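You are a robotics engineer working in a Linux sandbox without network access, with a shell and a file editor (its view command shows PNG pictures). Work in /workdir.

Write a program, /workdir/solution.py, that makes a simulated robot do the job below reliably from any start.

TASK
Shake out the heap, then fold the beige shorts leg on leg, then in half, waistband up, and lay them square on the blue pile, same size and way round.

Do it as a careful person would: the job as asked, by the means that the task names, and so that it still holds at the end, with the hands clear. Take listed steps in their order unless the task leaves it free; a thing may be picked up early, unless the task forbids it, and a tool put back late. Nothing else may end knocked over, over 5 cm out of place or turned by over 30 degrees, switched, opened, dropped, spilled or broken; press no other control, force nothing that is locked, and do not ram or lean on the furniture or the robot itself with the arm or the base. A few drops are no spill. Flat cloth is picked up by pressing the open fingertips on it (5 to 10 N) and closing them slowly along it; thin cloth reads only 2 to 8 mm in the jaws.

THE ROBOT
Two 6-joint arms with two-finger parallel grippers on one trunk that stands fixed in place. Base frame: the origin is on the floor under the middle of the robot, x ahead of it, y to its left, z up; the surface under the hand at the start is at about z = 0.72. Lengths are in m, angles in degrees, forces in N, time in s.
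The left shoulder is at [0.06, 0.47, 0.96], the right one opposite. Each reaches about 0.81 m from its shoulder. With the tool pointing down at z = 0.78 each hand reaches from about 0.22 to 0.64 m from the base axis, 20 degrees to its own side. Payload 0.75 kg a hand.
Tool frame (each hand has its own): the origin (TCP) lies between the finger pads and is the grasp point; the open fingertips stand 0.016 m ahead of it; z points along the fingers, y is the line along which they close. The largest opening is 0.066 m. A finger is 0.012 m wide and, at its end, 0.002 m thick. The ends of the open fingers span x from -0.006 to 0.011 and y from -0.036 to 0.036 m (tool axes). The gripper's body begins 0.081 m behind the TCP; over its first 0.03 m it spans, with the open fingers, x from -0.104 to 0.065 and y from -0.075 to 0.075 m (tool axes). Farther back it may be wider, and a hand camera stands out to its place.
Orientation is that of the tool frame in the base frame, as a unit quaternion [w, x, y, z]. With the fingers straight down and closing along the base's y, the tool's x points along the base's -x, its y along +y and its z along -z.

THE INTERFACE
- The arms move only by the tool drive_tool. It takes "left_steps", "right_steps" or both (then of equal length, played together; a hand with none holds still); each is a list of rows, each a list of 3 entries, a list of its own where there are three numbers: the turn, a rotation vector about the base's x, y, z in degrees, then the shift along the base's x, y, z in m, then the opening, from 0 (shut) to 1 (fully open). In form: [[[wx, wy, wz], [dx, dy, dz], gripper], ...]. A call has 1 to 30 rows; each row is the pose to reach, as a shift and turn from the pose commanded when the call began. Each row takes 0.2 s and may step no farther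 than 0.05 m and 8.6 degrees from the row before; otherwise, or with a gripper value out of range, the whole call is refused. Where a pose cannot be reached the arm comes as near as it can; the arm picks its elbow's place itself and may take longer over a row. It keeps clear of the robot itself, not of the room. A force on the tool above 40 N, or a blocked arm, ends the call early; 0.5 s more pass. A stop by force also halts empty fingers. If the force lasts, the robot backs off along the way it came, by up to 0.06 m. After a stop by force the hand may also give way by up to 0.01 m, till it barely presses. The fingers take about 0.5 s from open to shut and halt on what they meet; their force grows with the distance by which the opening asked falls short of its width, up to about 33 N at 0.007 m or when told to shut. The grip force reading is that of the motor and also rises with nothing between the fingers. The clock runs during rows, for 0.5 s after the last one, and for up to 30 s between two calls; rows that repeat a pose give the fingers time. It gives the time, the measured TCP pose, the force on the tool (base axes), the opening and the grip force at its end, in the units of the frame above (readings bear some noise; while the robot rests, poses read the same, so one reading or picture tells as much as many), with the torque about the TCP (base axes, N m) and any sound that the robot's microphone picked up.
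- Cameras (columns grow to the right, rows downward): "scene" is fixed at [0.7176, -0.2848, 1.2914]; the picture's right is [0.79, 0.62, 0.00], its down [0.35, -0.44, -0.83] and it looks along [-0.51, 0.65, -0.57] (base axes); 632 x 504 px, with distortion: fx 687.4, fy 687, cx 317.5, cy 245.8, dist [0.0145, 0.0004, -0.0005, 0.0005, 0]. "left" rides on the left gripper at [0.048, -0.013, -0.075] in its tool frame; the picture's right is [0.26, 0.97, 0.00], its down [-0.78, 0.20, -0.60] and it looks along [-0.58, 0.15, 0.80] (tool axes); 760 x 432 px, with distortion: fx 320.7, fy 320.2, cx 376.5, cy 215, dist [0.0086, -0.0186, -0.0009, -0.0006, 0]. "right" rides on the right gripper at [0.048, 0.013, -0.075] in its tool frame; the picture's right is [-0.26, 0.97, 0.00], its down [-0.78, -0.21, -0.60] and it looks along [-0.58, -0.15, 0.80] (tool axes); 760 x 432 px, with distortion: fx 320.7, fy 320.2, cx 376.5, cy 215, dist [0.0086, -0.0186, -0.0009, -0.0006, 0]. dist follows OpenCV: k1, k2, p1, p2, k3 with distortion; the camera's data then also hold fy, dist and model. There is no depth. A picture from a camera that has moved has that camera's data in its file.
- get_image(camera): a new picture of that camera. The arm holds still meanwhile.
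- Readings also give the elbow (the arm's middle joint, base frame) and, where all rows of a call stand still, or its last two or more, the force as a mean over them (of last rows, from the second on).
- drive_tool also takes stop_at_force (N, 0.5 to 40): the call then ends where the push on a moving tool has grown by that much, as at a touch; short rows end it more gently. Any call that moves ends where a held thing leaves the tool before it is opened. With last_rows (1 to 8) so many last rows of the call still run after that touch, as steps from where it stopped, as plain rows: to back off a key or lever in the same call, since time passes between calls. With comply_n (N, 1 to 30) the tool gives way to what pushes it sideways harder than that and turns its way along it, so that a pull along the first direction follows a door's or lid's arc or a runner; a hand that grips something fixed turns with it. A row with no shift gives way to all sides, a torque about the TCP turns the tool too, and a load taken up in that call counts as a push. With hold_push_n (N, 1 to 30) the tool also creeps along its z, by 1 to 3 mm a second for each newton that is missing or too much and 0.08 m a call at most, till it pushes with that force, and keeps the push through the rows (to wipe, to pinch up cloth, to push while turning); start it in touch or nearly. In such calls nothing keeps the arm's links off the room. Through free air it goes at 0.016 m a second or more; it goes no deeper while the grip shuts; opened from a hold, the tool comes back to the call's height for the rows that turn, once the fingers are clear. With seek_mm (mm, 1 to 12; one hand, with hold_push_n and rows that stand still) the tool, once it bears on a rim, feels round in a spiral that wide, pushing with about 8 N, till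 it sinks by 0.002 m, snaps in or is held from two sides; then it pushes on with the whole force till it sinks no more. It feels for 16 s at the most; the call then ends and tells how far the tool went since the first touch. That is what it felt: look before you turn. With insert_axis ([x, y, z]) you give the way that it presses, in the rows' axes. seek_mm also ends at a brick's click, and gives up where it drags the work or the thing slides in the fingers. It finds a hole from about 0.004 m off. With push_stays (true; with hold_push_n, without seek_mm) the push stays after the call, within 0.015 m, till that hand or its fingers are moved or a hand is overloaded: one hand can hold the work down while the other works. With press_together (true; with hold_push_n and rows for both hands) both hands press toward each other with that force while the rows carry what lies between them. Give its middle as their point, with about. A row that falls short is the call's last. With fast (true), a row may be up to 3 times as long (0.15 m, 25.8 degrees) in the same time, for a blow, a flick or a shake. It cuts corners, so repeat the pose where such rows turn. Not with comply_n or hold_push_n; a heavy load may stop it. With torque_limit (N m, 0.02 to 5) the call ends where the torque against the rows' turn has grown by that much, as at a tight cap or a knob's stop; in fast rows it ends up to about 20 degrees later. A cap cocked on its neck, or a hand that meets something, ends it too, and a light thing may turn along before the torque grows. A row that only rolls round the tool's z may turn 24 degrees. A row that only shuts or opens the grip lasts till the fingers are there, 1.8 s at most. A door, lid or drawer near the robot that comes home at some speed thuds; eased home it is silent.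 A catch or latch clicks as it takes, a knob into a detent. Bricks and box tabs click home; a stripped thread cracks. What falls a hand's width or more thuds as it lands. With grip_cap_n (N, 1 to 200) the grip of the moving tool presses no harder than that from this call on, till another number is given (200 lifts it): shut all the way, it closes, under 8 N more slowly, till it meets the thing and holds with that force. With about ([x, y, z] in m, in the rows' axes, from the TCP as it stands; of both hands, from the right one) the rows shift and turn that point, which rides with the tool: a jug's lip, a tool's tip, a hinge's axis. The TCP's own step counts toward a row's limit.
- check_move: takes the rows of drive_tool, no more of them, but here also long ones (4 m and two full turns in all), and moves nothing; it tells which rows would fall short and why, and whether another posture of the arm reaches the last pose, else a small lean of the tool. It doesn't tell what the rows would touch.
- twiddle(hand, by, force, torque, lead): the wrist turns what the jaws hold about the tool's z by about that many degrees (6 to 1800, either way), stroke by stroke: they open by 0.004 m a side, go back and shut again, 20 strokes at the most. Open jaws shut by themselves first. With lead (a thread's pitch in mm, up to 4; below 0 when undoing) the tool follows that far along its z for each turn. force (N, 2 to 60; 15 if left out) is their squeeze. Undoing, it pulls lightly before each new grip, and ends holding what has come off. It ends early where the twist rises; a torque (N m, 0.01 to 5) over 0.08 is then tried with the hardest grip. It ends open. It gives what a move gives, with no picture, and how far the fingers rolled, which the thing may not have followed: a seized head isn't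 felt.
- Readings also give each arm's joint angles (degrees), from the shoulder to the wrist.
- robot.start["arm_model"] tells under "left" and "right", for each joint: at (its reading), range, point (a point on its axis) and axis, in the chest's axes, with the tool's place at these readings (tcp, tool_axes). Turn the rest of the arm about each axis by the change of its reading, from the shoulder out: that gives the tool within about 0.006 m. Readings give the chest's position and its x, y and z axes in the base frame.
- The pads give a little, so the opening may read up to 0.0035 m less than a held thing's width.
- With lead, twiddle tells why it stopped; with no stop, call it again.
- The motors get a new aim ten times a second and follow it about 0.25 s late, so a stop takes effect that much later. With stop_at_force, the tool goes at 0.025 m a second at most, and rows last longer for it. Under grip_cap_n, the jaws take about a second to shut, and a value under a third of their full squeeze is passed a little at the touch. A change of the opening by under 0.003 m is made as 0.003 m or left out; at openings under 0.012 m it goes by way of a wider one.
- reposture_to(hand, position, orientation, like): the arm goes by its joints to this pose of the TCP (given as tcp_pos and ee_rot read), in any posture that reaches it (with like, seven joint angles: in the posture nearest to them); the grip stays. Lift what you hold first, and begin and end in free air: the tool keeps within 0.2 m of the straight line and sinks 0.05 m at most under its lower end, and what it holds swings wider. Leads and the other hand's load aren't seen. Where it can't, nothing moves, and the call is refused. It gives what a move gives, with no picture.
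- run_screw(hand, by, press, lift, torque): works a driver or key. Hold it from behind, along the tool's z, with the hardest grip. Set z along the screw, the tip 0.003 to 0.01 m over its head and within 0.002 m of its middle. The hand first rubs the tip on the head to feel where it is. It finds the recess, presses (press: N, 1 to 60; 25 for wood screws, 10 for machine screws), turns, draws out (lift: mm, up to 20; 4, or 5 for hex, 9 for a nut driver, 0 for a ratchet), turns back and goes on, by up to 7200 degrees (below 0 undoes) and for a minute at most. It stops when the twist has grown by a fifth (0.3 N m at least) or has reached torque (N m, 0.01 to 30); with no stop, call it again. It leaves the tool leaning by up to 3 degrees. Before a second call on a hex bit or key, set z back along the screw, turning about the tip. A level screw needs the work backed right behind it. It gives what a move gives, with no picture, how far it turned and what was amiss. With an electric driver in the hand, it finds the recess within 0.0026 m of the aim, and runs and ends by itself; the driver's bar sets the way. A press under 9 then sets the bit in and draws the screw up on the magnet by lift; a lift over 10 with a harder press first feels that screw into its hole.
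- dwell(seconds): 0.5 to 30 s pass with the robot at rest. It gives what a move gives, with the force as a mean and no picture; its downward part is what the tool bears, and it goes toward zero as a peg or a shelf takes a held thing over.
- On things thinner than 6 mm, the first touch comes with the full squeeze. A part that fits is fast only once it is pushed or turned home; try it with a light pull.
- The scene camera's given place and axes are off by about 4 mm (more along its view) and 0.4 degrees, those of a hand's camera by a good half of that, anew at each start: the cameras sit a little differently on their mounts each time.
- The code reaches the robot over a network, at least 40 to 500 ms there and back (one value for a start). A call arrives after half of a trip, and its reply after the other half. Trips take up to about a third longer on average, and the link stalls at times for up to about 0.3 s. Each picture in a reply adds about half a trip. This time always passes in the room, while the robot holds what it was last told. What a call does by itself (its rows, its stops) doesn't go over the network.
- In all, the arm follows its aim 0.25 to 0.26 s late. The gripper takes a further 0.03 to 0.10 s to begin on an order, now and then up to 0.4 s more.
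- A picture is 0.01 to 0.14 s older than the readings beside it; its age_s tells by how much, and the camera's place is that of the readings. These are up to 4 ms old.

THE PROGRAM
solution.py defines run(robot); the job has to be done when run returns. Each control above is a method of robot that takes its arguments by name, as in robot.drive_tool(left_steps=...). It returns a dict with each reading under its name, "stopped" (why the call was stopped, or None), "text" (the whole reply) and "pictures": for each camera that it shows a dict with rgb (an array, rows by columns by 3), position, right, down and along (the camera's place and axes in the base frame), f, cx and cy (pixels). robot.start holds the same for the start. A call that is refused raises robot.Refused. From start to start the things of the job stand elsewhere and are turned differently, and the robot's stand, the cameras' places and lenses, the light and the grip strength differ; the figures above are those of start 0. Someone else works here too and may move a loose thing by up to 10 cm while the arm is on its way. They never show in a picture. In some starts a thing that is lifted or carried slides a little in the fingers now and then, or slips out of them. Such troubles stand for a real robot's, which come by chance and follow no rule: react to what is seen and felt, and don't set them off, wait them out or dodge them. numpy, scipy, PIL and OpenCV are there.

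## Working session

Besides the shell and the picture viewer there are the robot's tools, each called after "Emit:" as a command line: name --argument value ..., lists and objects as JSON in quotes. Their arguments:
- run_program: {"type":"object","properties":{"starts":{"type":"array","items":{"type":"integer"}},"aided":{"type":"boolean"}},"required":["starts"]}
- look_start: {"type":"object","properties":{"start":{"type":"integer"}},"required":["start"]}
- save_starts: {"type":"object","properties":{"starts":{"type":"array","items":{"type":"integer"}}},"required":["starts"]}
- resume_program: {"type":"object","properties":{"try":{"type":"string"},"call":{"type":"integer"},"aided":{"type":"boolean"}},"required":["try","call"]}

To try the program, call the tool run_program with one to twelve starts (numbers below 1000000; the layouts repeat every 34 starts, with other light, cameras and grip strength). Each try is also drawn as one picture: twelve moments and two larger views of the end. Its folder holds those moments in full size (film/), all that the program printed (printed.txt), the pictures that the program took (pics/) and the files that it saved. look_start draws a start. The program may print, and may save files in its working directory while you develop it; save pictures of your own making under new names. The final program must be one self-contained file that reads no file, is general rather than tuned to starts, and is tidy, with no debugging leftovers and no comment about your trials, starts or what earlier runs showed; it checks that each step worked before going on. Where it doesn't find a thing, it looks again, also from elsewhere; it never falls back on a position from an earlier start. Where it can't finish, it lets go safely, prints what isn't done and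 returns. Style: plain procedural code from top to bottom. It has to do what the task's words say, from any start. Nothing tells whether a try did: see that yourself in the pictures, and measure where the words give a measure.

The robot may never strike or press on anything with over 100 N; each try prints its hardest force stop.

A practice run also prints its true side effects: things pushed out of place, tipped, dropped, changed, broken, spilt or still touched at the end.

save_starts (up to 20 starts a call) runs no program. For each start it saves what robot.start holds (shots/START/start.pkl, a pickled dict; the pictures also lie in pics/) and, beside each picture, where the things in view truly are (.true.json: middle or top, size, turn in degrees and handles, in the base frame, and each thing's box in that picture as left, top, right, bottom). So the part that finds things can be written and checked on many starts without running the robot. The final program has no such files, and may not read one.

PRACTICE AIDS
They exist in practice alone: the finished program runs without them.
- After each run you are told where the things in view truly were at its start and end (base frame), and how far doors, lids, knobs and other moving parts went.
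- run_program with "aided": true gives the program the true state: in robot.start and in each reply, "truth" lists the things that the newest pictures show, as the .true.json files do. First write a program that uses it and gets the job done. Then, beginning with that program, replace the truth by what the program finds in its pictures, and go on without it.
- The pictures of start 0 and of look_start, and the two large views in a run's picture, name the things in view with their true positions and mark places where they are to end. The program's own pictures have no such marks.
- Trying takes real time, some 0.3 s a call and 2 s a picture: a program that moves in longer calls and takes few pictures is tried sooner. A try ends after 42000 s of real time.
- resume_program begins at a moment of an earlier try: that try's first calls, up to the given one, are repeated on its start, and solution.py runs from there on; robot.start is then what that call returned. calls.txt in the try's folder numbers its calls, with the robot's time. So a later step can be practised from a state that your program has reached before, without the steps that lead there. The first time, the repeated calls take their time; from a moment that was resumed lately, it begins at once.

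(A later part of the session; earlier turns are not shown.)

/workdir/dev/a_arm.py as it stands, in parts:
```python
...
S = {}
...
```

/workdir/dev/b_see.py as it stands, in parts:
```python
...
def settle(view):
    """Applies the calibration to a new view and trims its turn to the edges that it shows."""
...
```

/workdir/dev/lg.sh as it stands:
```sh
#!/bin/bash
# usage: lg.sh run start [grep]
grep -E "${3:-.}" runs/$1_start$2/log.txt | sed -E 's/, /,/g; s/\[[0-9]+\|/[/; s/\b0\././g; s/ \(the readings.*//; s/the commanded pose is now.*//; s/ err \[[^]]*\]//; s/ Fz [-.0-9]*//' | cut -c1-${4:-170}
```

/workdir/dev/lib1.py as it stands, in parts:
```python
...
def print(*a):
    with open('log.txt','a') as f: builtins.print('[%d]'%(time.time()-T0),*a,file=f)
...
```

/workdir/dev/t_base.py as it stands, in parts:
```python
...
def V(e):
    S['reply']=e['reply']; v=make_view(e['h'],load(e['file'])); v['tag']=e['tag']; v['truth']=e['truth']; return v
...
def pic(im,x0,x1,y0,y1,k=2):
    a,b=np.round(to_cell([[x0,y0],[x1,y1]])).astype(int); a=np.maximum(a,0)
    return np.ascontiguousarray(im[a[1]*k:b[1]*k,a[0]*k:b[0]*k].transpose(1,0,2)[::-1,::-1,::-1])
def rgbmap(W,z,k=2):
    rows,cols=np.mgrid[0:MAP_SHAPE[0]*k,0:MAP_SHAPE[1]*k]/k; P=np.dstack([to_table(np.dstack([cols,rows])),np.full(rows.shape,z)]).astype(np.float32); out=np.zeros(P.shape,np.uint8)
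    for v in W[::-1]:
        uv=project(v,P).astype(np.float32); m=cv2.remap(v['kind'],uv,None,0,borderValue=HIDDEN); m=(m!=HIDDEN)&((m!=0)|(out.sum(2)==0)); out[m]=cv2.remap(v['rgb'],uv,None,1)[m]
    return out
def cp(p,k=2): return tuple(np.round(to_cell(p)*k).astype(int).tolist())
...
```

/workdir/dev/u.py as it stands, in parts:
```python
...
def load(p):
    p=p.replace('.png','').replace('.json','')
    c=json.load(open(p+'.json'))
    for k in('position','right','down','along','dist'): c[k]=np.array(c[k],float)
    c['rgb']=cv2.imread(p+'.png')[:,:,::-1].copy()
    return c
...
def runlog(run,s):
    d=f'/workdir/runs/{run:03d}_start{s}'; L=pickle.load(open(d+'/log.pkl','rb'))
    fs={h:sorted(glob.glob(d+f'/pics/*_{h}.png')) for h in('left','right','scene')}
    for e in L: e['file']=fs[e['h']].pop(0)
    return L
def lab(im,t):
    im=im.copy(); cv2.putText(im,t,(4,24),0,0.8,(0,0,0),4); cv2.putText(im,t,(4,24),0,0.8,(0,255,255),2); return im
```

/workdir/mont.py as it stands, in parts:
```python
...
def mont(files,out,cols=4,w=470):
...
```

View /workdir/tmp/a.png

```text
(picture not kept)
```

View /workdir/runs/017_start8/film.png

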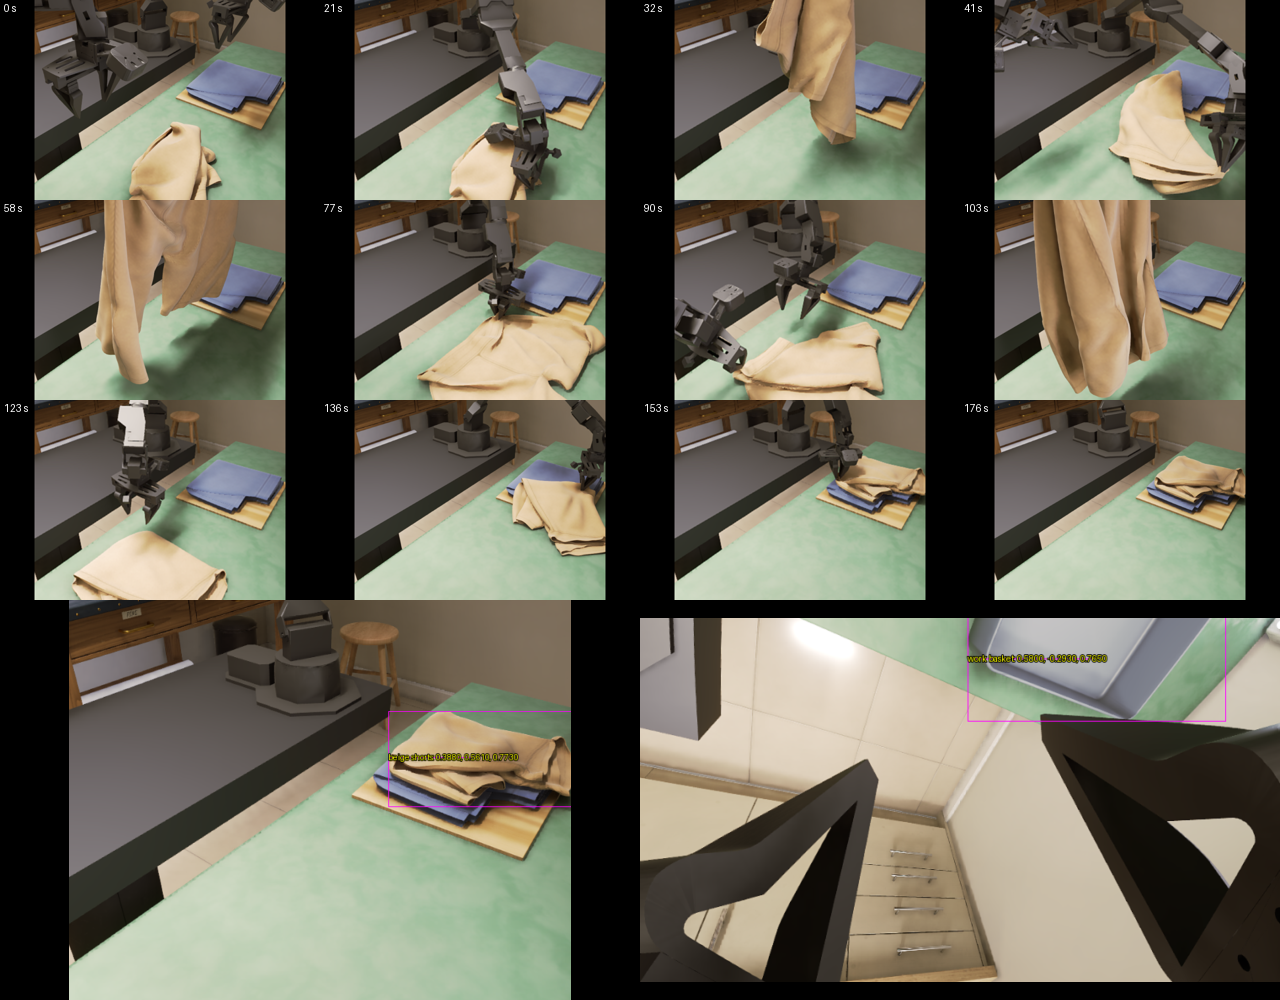

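```bash
cd /workdir; for s in 1 17; do dev/lg.sh 017 $s "\] start|TRUTH (stack|half|z|folded|leg|flat)|\] leg|\] folded" 250 | sed "s/.*'TILT/TILT/"; done; cd dev; cat > t_sc.py <<'E'
from t_base import *
run=int(sys.argv[1]); want=sys.argv[3].split(','); ims=[]
for s in map(int,sys.argv[2].split(',')):
    L=runlog(run,s); S['fit']=pickle.load(open(f'/workdir/runs/{run:03d}_start{s}/state.pkl','rb'))['fit']
    for e in L:
        if e['tag'] in want and e['h']=='scene':
            im=rgbmap([settle(V(e))],0.726); t=e['truth'].get('beige shorts'); c=np.array(t['centre'][:2])
            for i,p in enumerate(t['own_corners']): cv2.circle(im,cp(p),4,[(255,255,0),(0,255,255),(255,0,0),(255,0,255)][i],1)
            ims.append(lab(cv2.resize(pic(im,.13,.63,c[1]-.3,c[1]+.3),(600,500)),'%d %s'%(s,e['tag']))); ims.append(cv2.resize(cv2.imread(e['file']),(600,500)))
mont(ims,'/workdir/tmp/a.png',int(sys.argv[4]),int(sys.argv[5]))
E
python3 t_sc.py 17 1,8,17 z 4 480
```

```text
TILT': 15,'SPLAY': .0,'FLING': .3,'GRAB': 'side','LIFT': .06,'STEER': 0}
[68.1]   TRUTH flat [[.655,.37,.721],[.537,-.075,.734],[.304,.001,.732],[.302,.311,.741]] neck [.328,.183,.733] top .78 open .63  
[87.7]   TRUTH leg [[.499,.357,.737],[.53,-.075,.734],[.289,.005,.736],[.303,.049,.731]] neck [.321,.17,.739] top .777 open .43  
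[87.7] leg [.284,.177] [.295,-.002] {'left': .018,'right': np.float64(.027999999999988635)}
[98.0]   TRUTH stack [[.501,.357,.738],[.519,-.076,.734],[.33,.009,.814],[.326,.049,.814]] neck [.334,.156,.805] top .832 open .4  
[104.1]   TRUTH half [[.451,-.077,.833],[.359,-.014,.812],[.397,-.057,1.284],[.407,-.021,1.297]] neck [.45,.072,1.263] top 1.323 open .11  
[108.3]   TRUTH z [[.431,-.094,.722],[.365,-.032,.721],[.206,-.007,.934],[.216,.032,.938]] neck [.252,.127,.87] top .967 open .24  
[111.4] folded left [.498,.187,.759] r [.6,.0,.3] w 3.8 g 14.3
[111.4] folded right [.498,.05,.759] r [-.9,.2,.6] w 6.4 g 14.0
TILT': 15,'SPLAY': .025,'FLING': .22,'GRAB': 'edge','LIFT': .09,'STEER': 6}
[72.2]   TRUTH flat [[.517,.229,.722],[.476,-.084,.723],[.329,-.114,.742],[.308,.184,.742]] neck [.357,.066,.735] top .78 open .5  
[97.2]   TRUTH flat [[.597,.198,.721],[.504,-.178,.721],[.301,-.129,.735],[.303,.189,.737]] neck [.337,.054,.732] top .776 open .58  
[118.1]   TRUTH leg [[.48,.143,.721],[.474,-.186,.721],[.27,-.116,.735],[.291,-.123,.739]] neck [.316,.022,.749] top .772 open .4  
[118.1] leg [.292,.043] [.294,-.148] {'left': .018,'right': np.float64(.029999999999978204)}
[129.9]   TRUTH stack [[.474,.14,.721],[.468,-.185,.721],[.269,-.086,.732],[.33,-.123,.815]] neck [.331,.022,.805] top .826 open .36  
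[136.3]   TRUTH leg [[.475,.14,.721],[.468,-.185,.721],[.261,-.106,.736],[.3,-.123,.748]] neck [.308,.024,.741] top .773 open .39  
[136.3] leg [.292,.045] [.294,-.148] {'left': .018,'right': np.float64(.029999999999978204)}
[148.3]   TRUTH stack [[.473,.139,.721],[.465,-.186,.721],[.308,-.098,.829],[.327,-.124,.824]] neck [.332,.027,.813] top .839 open .36  
[153.4]   TRUTH half [[.435,-.213,.871],[.369,-.162,.845],[.376,-.133,1.292],[.391,-.162,1.292]] neck [.436,-.04,1.317] top 1.321 open .1  
[157.7]   TRUTH z [[.372,-.236,.744],[.374,-.198,.722],[.188,-.054,.938],[.207,-.083,.937]] neck [.244,.041,.963] top .968 open .24  
[161.0] folded left [.5,.107,.752] r [-.1,-.6,.4] w 9.2 g 15.1
[161.0] folded right [.503,-.045,.753] r [-.5,.1,.1] w 4.7 g 13.4
[175.7] folded [.402,-.022,.431,.286,40.173]
[175.7]   TRUTH folded [[.368,-.234,.74],[.375,-.197,.722],[.571,-.026,.749],[.576,-.033,.744]] neck [.547,.104,.724] top .764 open .33  [[.3,.072,.732],[.284,-.211,.733],[.595,-.036,.74],[.552,.125,.733]]
```

View /workdir/tmp/a.png

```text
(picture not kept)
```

```bash
cd /workdir/dev; cat > t_wb.py <<'E'
from t_base import *
run=int(sys.argv[1]); want=sys.argv[3].split(','); ims=[]
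for s in map(int,sys.argv[2].split(',')):
    L=runlog(run,s); S['fit']=pickle.load(open(f'/workdir/runs/{run:03d}_start{s}/state.pkl','rb'))['fit']; groups=[]; last=None
    for e in L:
        if e['tag'] in want and e['h']!='scene':
            if e['tag']!=last: groups.append([])
            groups[-1].append(e)
        last=e['tag']
    for g in groups:
        im=rgbmap([settle(V(e)) for e in g],0.73,3); t=g[-1]['truth'].get('beige shorts'); c=np.mean(t['own_corners'][2:],0)
        for i,p in enumerate(t['own_corners']+[t['neck']]): cv2.circle(im,cp(p,3),4,[(255,255,0),(0,255,255),(255,0,0),(255,0,255),(0,0,255)][i],1)
        y=c[1]+(0.08 if g[0]['tag']!='flat' else 0)
        ims.append(lab(cv2.resize(pic(im,c[0]-.07,c[0]+.15,y-.22,y+.22,3),(660,330)),'%d %s %.0f'%(s,g[0]['tag'],g[0]['t'])))
mont(ims,'/workdir/tmp/a.png',int(sys.argv[4]),int(sys.argv[5]))
E
python3 t_wb.py 17 1,8,17,21 flat,leg 3 600
```

```text
(no output)
```

View /workdir/tmp/a.png

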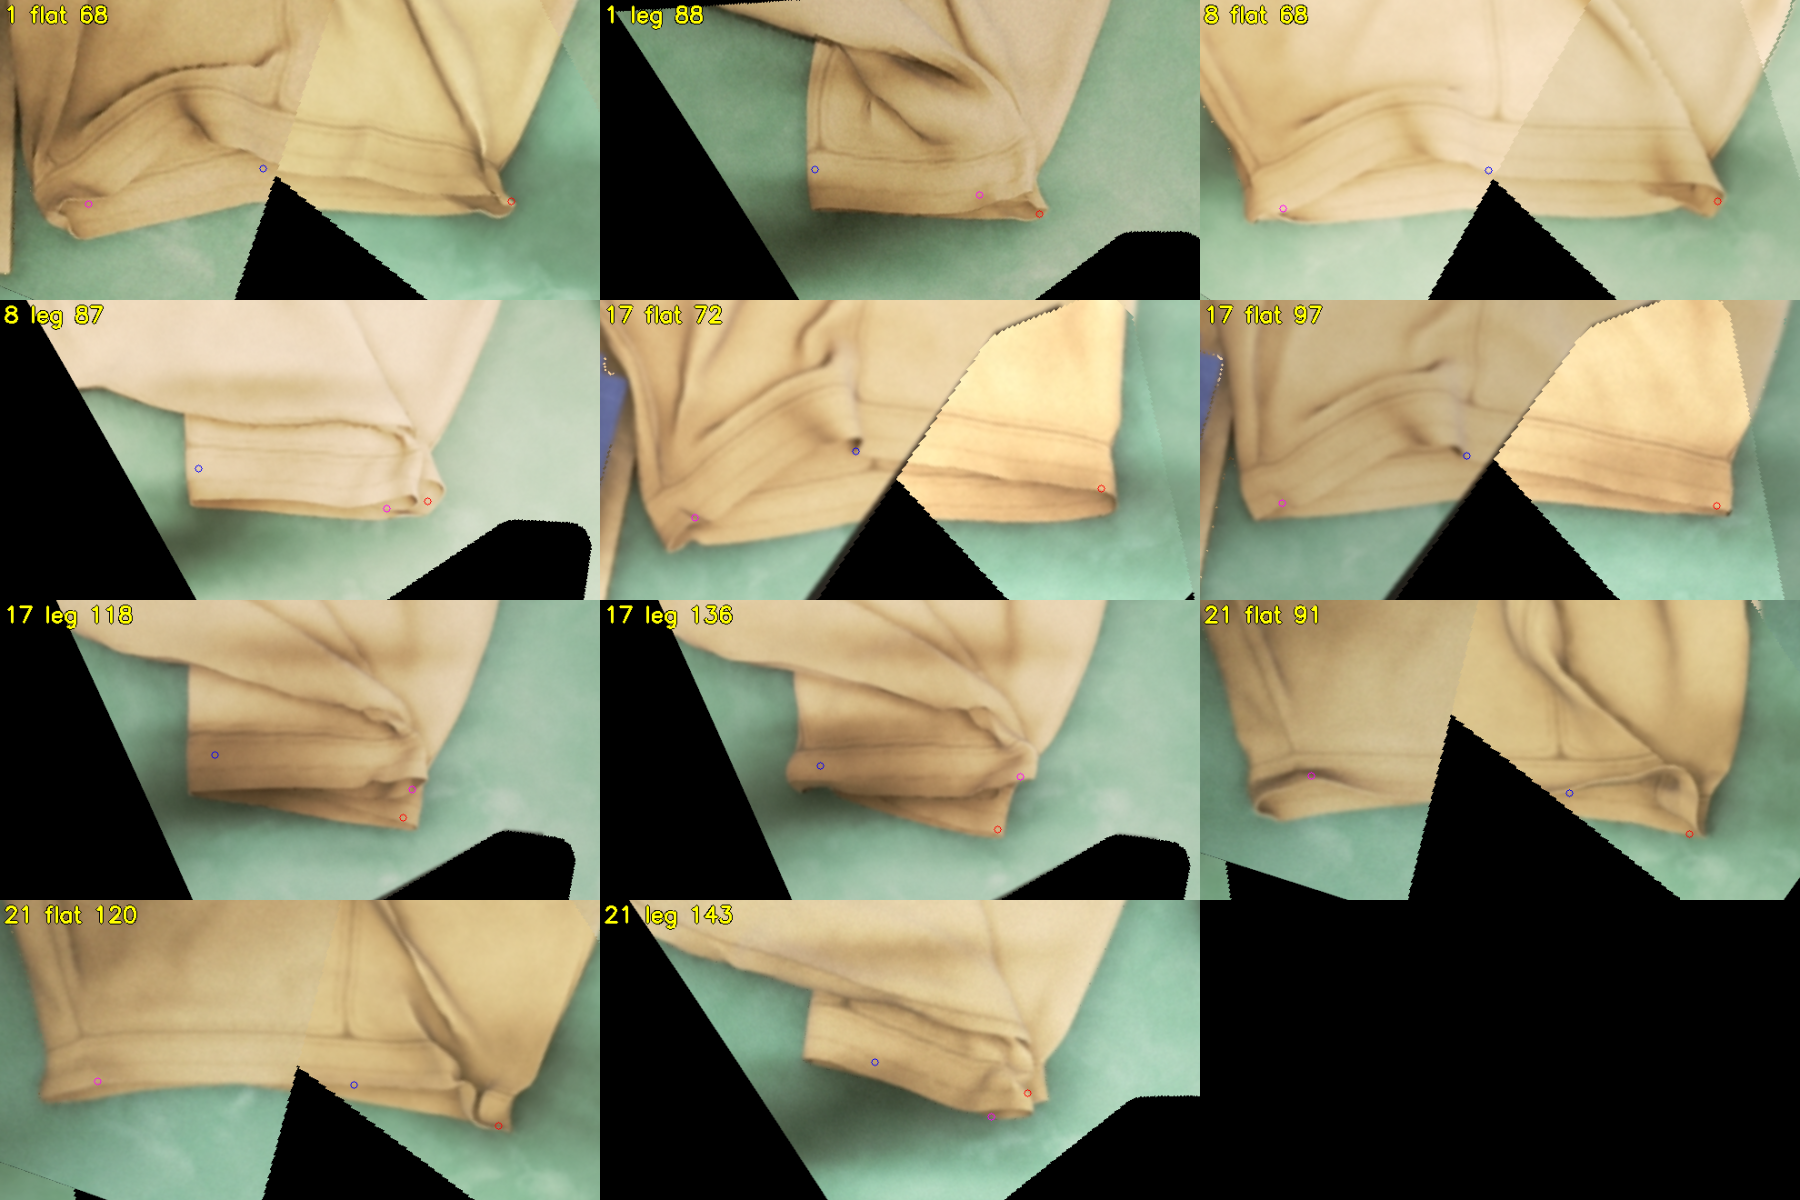

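```bash
cd /workdir; sed -n '/^def lay_flat/,/^    release/p' dev/d_job_012.py; for d in runs/009_* runs/01[0-4]_* runs/017_*; do grep -H "TRUTH flat" $d/log.txt | sed -E 's/runs.//; s/.log.txt:\[[0-9|.]*\]//; s/, /,/g; s/\b0\././g; s/neck.*open/open/'; done | cut -c1-150; grep -n "spread" -A8 dev/e6.py | cut -c1-260 | head -24
```

```text
def lay_flat():
    """Shakes the shorts by their waistband and lays them out; gives the waistband's ends and how open they lie."""
    x, y = max(0.305, S['near'] + 0.07), np.clip(S['room'][0] + 0.27, 0.04, 0.2)
    if not (carry_between(WAIST_SPAN - 0.03, [([0.38, y, 1.0], 0, 0, 0.06, 21)])
            and carry_between(WAIST_SPAN, [([0.36, y, 1.29], 0, 0, 0.08, 42)]) and shake(HANDS, 3)):
        return None
    snap('scene', 'spread')  # DEV
    laid = carry_between(WAIST_SPAN, [([0.66, y, 1.2], 0, 0, 0.1, 66), ([0.68, y, 1.1], 0, 0, 0.1, 60),
                                      ([0.6, y, 0.97], 0, 0, 0.05, 48), ([0.43, y, 0.83], 0, 0, 0.048, 21),
                                      ([x + 0.03, y, 0.77], 0, 0, 0.04, 0), ([x, y, TABLE + 0.012], 0, 0, 0.03, 0)])
    if not laid:
        return None
    S['hints'], S['middle'] = [fingertip(h)[:2] + [-0.02, 0.018 * SIDE[h]] for h in HANDS], np.array([x + 0.1, y])
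    release(HANDS)
009_start0   TRUTH flat [[.663,.135,.735],[.513,-.072,.722],[.27,-.047,.733],[.269,.297,.747]] open .54 
009_start12   TRUTH flat [[.644,.065,.732],[.559,-.134,.722],[.278,-.086,.75],[.271,.256,.741]] open .5 
009_start14   TRUTH flat [[.54,.318,.722],[.537,-.105,.726],[.272,-.045,.731],[.279,.31,.759]] open .66 
009_start17   TRUTH flat [[.479,-.195,.721],[.6,-.192,.722],[.355,-.097,.788],[.259,.153,.721]] open .36 
009_start21   TRUTH flat [[.701,.362,.722],[.518,-.036,.723],[.232,.022,.722],[.271,.359,.754]] open .8 
009_start27   TRUTH flat [[.705,.229,.721],[.592,-.137,.722],[.266,-.178,.752],[.273,.168,.747]] open .79 
009_start6   TRUTH flat [[.765,.414,.722],[.581,.058,.733],[.689,.072,.788],[.696,.314,.788]] open .29 
009_start8   TRUTH flat [[.699,.308,.724],[.613,-.094,.721],[.264,-.103,.739],[.261,.249,.757]] open .8 
012_start0   TRUTH flat [[.754,.38,.733],[.736,-.032,.73],[.288,-.026,.722],[.311,.31,.744]] open .77  
012_start1   TRUTH flat [[.73,.426,.722],[.67,-.007,.721],[.313,-.006,.733],[.3,.334,.744]] open .78  
012_start3   TRUTH flat [[.714,.281,.727],[.688,-.204,.724],[.283,-.126,.722],[.301,.211,.749]] open .79  
012_start8   TRUTH flat [[.525,-.025,.721],[.588,-.123,.724],[.552,.047,.767],[.293,.246,.727]] open .36  
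012_start8   TRUTH flat [[.503,.006,.721],[.596,-.066,.743],[.57,.072,.755],[.304,.284,.728]] open .38  
012_start8   TRUTH flat [[.541,.028,.721],[.58,-.122,.73],[.605,.108,.752],[.312,.29,.723]] open .4  
017_start0   TRUTH flat [[.394,.181,.721],[.391,.075,.721],[.475,.041,.791],[.462,.211,.76]] open .22  
017_start1   TRUTH flat [[.655,.37,.721],[.537,-.075,.734],[.304,.001,.732],[.302,.311,.741]] open .63  
017_start12   TRUTH flat [[.38,.221,.721],[.34,.043,.721],[.448,-.028,.784],[.453,.098,.739]] open .26  
017_start17   TRUTH flat [[.517,.229,.722],[.476,-.084,.723],[.329,-.114,.742],[.308,.184,.742]] open .5  
017_start17   TRUTH flat [[.597,.198,.721],[.504,-.178,.721],[.301,-.129,.735],[.303,.189,.737]] open .58  
017_start21   TRUTH flat [[.504,.379,.721],[.533,-.002,.721],[.26,.027,.722],[.303,.304,.753]] open .56  
017_start21   TRUTH flat [[.535,.427,.722],[.55,-.003,.721],[.278,.05,.722],[.311,.344,.744]] open .61  
017_start3   TRUTH flat [[.474,.224,.721],[.357,-.096,.721],[.669,-.107,.751],[.632,.218,.739]] open .46  
017_start5   TRUTH flat [[.436,.207,.733],[.295,.082,.721],[.463,-.058,.752],[.446,.056,.733]] open .24  
017_start6   TRUTH flat [[.451,.226,.722],[.329,.096,.721],[.4,.072,.777],[.481,.248,.788]] open .25  
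017_start8   TRUTH flat [[.558,.373,.721],[.586,-.048,.721],[.312,-.064,.737],[.307,.255,.738]] open .6  
89:    move(pair(yaws,yc,half-0.02,[(0.36,1.0,0.06,21)])); move(pair(yaws,yc,half,[(0.33,1.3,0.08,42)])); report('spread'); shake(HANDS,3); snap('scene','spread'); truth('spread')
90-    xw=0.28
91-    fling=[[(0.44,1.29,.149,51),(0.56,1.25,.149,60),(0.65,1.17,.149,66),(0.66,1.06,.149,60),(0.60,0.97,.149,48)],[(0.66,1.2,.1,66),(0.68,1.1,.1,60),(0.60,0.97,.05,48)]][v//2%2]
92-    move(pair(yaws,yc,half,fling+[(0.42,0.84,.048,21),(xw+0.03,0.78,.04,0),(xw,0.745,.03,0)])); report('laid')
93-    release(HANDS)
94-    own,neck,c=look2([0.48,yc],'flat',0.5)
95-    h='right' if mirror else 'left'; g=OTHER[h]; i,j=(2,3) if (own[2][1]-own[3][1])*SIDE[h]>0 else (3,2)
96-    move({g:[rest_way(g)]})
97-    spec,same=corner_grip(h,own[i],own[j],c,first=90*SIDE[h])
```

```bash
cd /workdir; for d in runs/012_start{0,1,3} runs/017_start{1,8,17,21}; do echo -n "$d: "; grep -E "\] (lift|shake|folded) (left|right)|STACK|\] (flat|leg) " $d/log.txt | sed -E 's/^\[[^]]*\] //; s/ \[.* w ([0-9.]*) g.*/ \1/; s/^(flat|leg).*/|\1|/; s/ left/L/; s/ right/R/; s/lift//; s/shake/s/; s/folded/f/' | tr '\n' ' '; echo; done; python3 - <<'E'
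import json,glob,numpy as np
out=[]
for s in range(34):
    T={}
    for f in glob.glob(f'/workdir/shots/{s}/pics/*.true.json')+glob.glob(f'/workdir/shots/{s}/*.true.json'):
        j=json.load(open(f))
        for t in (j if isinstance(j,list) else j.get('things',[])): T[t['name']]=t
    b=T.get('work basket'); p=T.get('pile board'); c=T.get('beige shorts')
    r=''
    if b:
        a=np.radians(b['yaw']); R=np.array([[np.cos(a),-np.sin(a)],[np.sin(a),np.cos(a)]]); P=b['centre'][:2]+np.array([[-1,1],[1,1]])*b['size'][:2]/2@R.T; r=P.round(2).tolist()
    out.append('%d %s pile %s %s'%(s,r,p and np.round(p['centre'][:2],2).tolist(),p and p['yaw']+90))
print('; '.join(out).replace('0.','.').replace(', ',','))
E
```

```text
runs/012_start0: L 2.7 sL 2.9 R 4.9 sL 2.9 sR 4.7 |flat| L 4.1 pinch {'STACK_BITE': 0.042, 'SWEEP': 0.03, 'PUSH': 9} |leg| L 4.7 R 5.8 sL 4.5 sR 5.6 fL 4.5 fR 5.6 L 4.7 
runs/012_start1: L 4.1 sL 4.1 R 8.4 sL 3.8 sR 8.4 |flat| L 3.8 pinch {'STACK_BITE': 0.052, 'SWEEP': 0.012, 'PUSH': 9} |leg| L 7.0 R 5.8 sL 6.4 sR 5.5 fL 6.4 fR 5.8 L 6.1 
runs/012_start3: L 3.2 sL 3.2 sL 3.2 sL 3.2 R 2.9 sL 3.2 sR 2.9 |flat| L 3.2 pinch {'STACK_BITE': 0.046, 'SWEEP': 0.025, 'PUSH': 14} |leg| L 5.8 R 5.4 STACK FAILED pinch {'STACK_BITE': 0.042, 'SWEEP': 0.03, 'PUSH': 9} |leg| L 4.8 R 7.4 STACK FAILED pinch {'STACK_BITE': 0.052, 'SWEEP': 0.012, 'PUSH': 9} |leg| 
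runs/017_start1: L 2.9 sL 2.9 R 3.8 sL 2.9 sR 3.5 |flat| L 3.2 |leg| L 4.1 R 6.1 sL 4.1 sR 6.4 fL 3.8 fR 6.4 
runs/017_start8: L 2.7 sL 2.7 R 3.4 sL 2.7 sR 2.7 |flat| L 3.0 |leg| L 6.5 R 6.1 sL 6.5 sR 6.1 fL 6.8 fR 6.1 L 6.8 L 8.4 
runs/017_start17: L 3.0 sL 3.0 sL 3.0 sR 2.0 |flat| L 3.0 R 3.7 sL 3.0 sR 3.7 |flat| L 3.2 |leg| L 7.5 R 7.5 STACK FAILED |leg| L 9.0 R 11.0 sL 9.2 sR 5.0 fL 9.2 fR 4.7 L 4.3 L 4.0 
runs/017_start21: L 2.9 sL 2.9 sL 3.0 sR 1.9 |flat| L 3.0 R 1.9 sL 3.0 sR 1.8 |flat| L 4.2 |leg| |leg| |leg| 
0 [[.43,-.12],[.71,-.16]] pile [.42,.55] 14.0; 1 [[.49,-.09],[.77,-.17]] pile [.4,.54] -2.0; 2 [[.54,-.23],[.81,-.34]] pile None None; 3 [[.5,-.3],[.79,-.32]] pile None None; 4  pile None None; 5  pile [.45,.38] -21.0; 6 [[.45,.0],[.73,-.05]] pile [.4,.64] 15.0; 7 [[.49,-.12],[.78,-.13]] pile [.39,.61] 11.0; 8 [[.43,-.2],[.71,-.17]] pile [.39,.54] 3.0; 9  pile None None; 10 [[.46,-.15],[.75,-.2]] pile None None; 11 [[.5,-.15],[.79,-.12]] pile None None; 12 [[.54,-.17],[.82,-.25]] pile [.41,.42] -11.0; 13  pile None None; 14  pile [.42,.52] 6.0; 15 [[.4,-.15],[.69,-.11]] pile None None; 16  pile None None; 17  pile [.39,.39] -12.0; 18  pile None None; 19 [[.48,-.17],[.76,-.12]] pile [.45,.59] -14.0; 20 [[.48,-.11],[.76,-.05]] pile [.44,.58] 3.0; 21 [[.37,-.1],[.66,-.06]] pile [.41,.65] -4.0; 22  pile None None; 23 [[.49,-.18],[.78,-.16]] pile [.46,.53] 12.0; 24  pile None None; 25 [[.48,-.18],[.75,-.07]] pile None None; 26  pile None None; 27 [[.4,-.22],[.69,-.19]] pile None None; 28 [[.43,-.23],[.7,-.1]] pile None None; 29 [[.4,-.1],[.69,-.07]] pile [.46,.62] 19.0; 30  pile [.39,.47] -11.0; 31 [[.51,-.11],[.78,-.21]] pile [.43,.54] -17.0; 32  pile None None; 33 [[.53,-.05],[.81,-.11]] pile [.43,.58] 7.0
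```

```bash
cd /workdir/dev; python3 - <<'E'
from t_base import *
for s,tags in ((1,('pile',)),(0,('hang',)),(14,('hang',)),(12,('hang',))):
    for e in [e for e in runlog(17,s) if e['tag'] in tags][(0 if s==1 else 1):2]:
        r=e['reply']; h='right' if s==1 else 'left'; w,x,y,z=r[h+'_ee_rot']; R=Rot.from_quat([x,y,z,w]); print(s,e['t'],r[h+'_tcp_pos'],r[h+'_joint angles'],r[h+'_force'],R.apply([0,0,1]),R.apply([1,0,0]))
E
tail -8 ../runs/017_start1/calls.txt | cut -c1-250
```

```text
1 114.4 [0.5219, 0.0354, 0.7638] [46.8, 66.5, 0.0, 40.6, 3.8, 43.2, -33.9] [6.3, 10.6, -1.3] [ 0.31  0.39 -0.87] [-0.12 -0.89 -0.45]
1 115.7 [0.5481, -0.0555, 0.8191] [39.5, 54.0, 0.0, 52.3, 3.7, 51.8, -14.5] [-18.3, -9.8, -0.1] [ 0.26  0.28 -0.93] [-0.56 -0.74 -0.38]
0 47.8 [0.616, -0.0448, 0.8005] [41.9, 70.2, 0.0, 42.6, 44.2, 4.9, 83.5] [-9.1, 0.7, 10.8] [ 0.63 -0.64 -0.44] [-0.36 -0.74  0.57]
14 51.5 [0.618, 0.0201, 0.8707] [34.9, 56.4, 0.0, 47.9, 28.0, 31.9, 47.7] [-1.5, 1.0, -6.9] [ 0.44 -0.61 -0.66] [-0.84 -0.54 -0.06]
12 48.4 [0.5659, -0.1048, 0.8162] [48.3, 70.5, 0.0, 40.7, 29.5, 2.5, 68.5] [-3.2, 0.4, 4.7] [ 0.59 -0.7  -0.4 ] [-0.72 -0.68  0.14]
71 108.3 s drive_tool
72 108.3 s get_image
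73 111.4 s drive_tool
74 113.2 s drive_tool
75 114.4 s drive_tool
76 114.5 s get_image
77 115.7 s drive_tool
78 115.7 s get_image
```

```bash
cd /workdir/dev; python3 - <<'E'
from t_base import *
ims=[]
for run,s,tg,z,hx,hy in ((12,1,'flat',.726,.3,.35),(12,3,'flat',.726,.3,.35),(17,8,'pile',.758,.18,.21),(17,8,'folded',.735,.18,.21),(17,17,'folded',.735,.18,.21),(17,8,'end',.775,.18,.21)):
    L=runlog(run,s); S['fit']=pickle.load(open(f'/workdir/runs/{run:03d}_start{s}/state.pkl','rb'))['fit']
    g=[e for e in L if e['tag']==tg and e['h']!='scene'][:2]; T=g[-1]['truth']; t=T['beige shorts']; c=np.array(T['folded blue shorts' if z>.75 else 'beige shorts']['centre'][:2]).round(2)
    im=rgbmap([settle(V(e)) for e in g],z,3)
    for i,p in enumerate(t['own_corners']+[t['neck']]): cv2.circle(im,cp(p,3),4,[(255,255,0),(0,255,255),(255,0,0),(255,0,255),(0,0,255)][i],1)
    for x in np.arange(.1,1,.05):
        for y in np.arange(-.5,1,.05): cv2.circle(im,cp([x,y],3),1,(0,0,0),-1)
    ims.append(lab(cv2.resize(pic(im,c[0]-hx,c[0]+hx,c[1]-hy,c[1]+hy,3),(700,600)),'%d %s %.2f'%(s,tg,2*hy)))
mont(ims,'/workdir/tmp/a.png',3,560)
E
```

```text
(no output)
```

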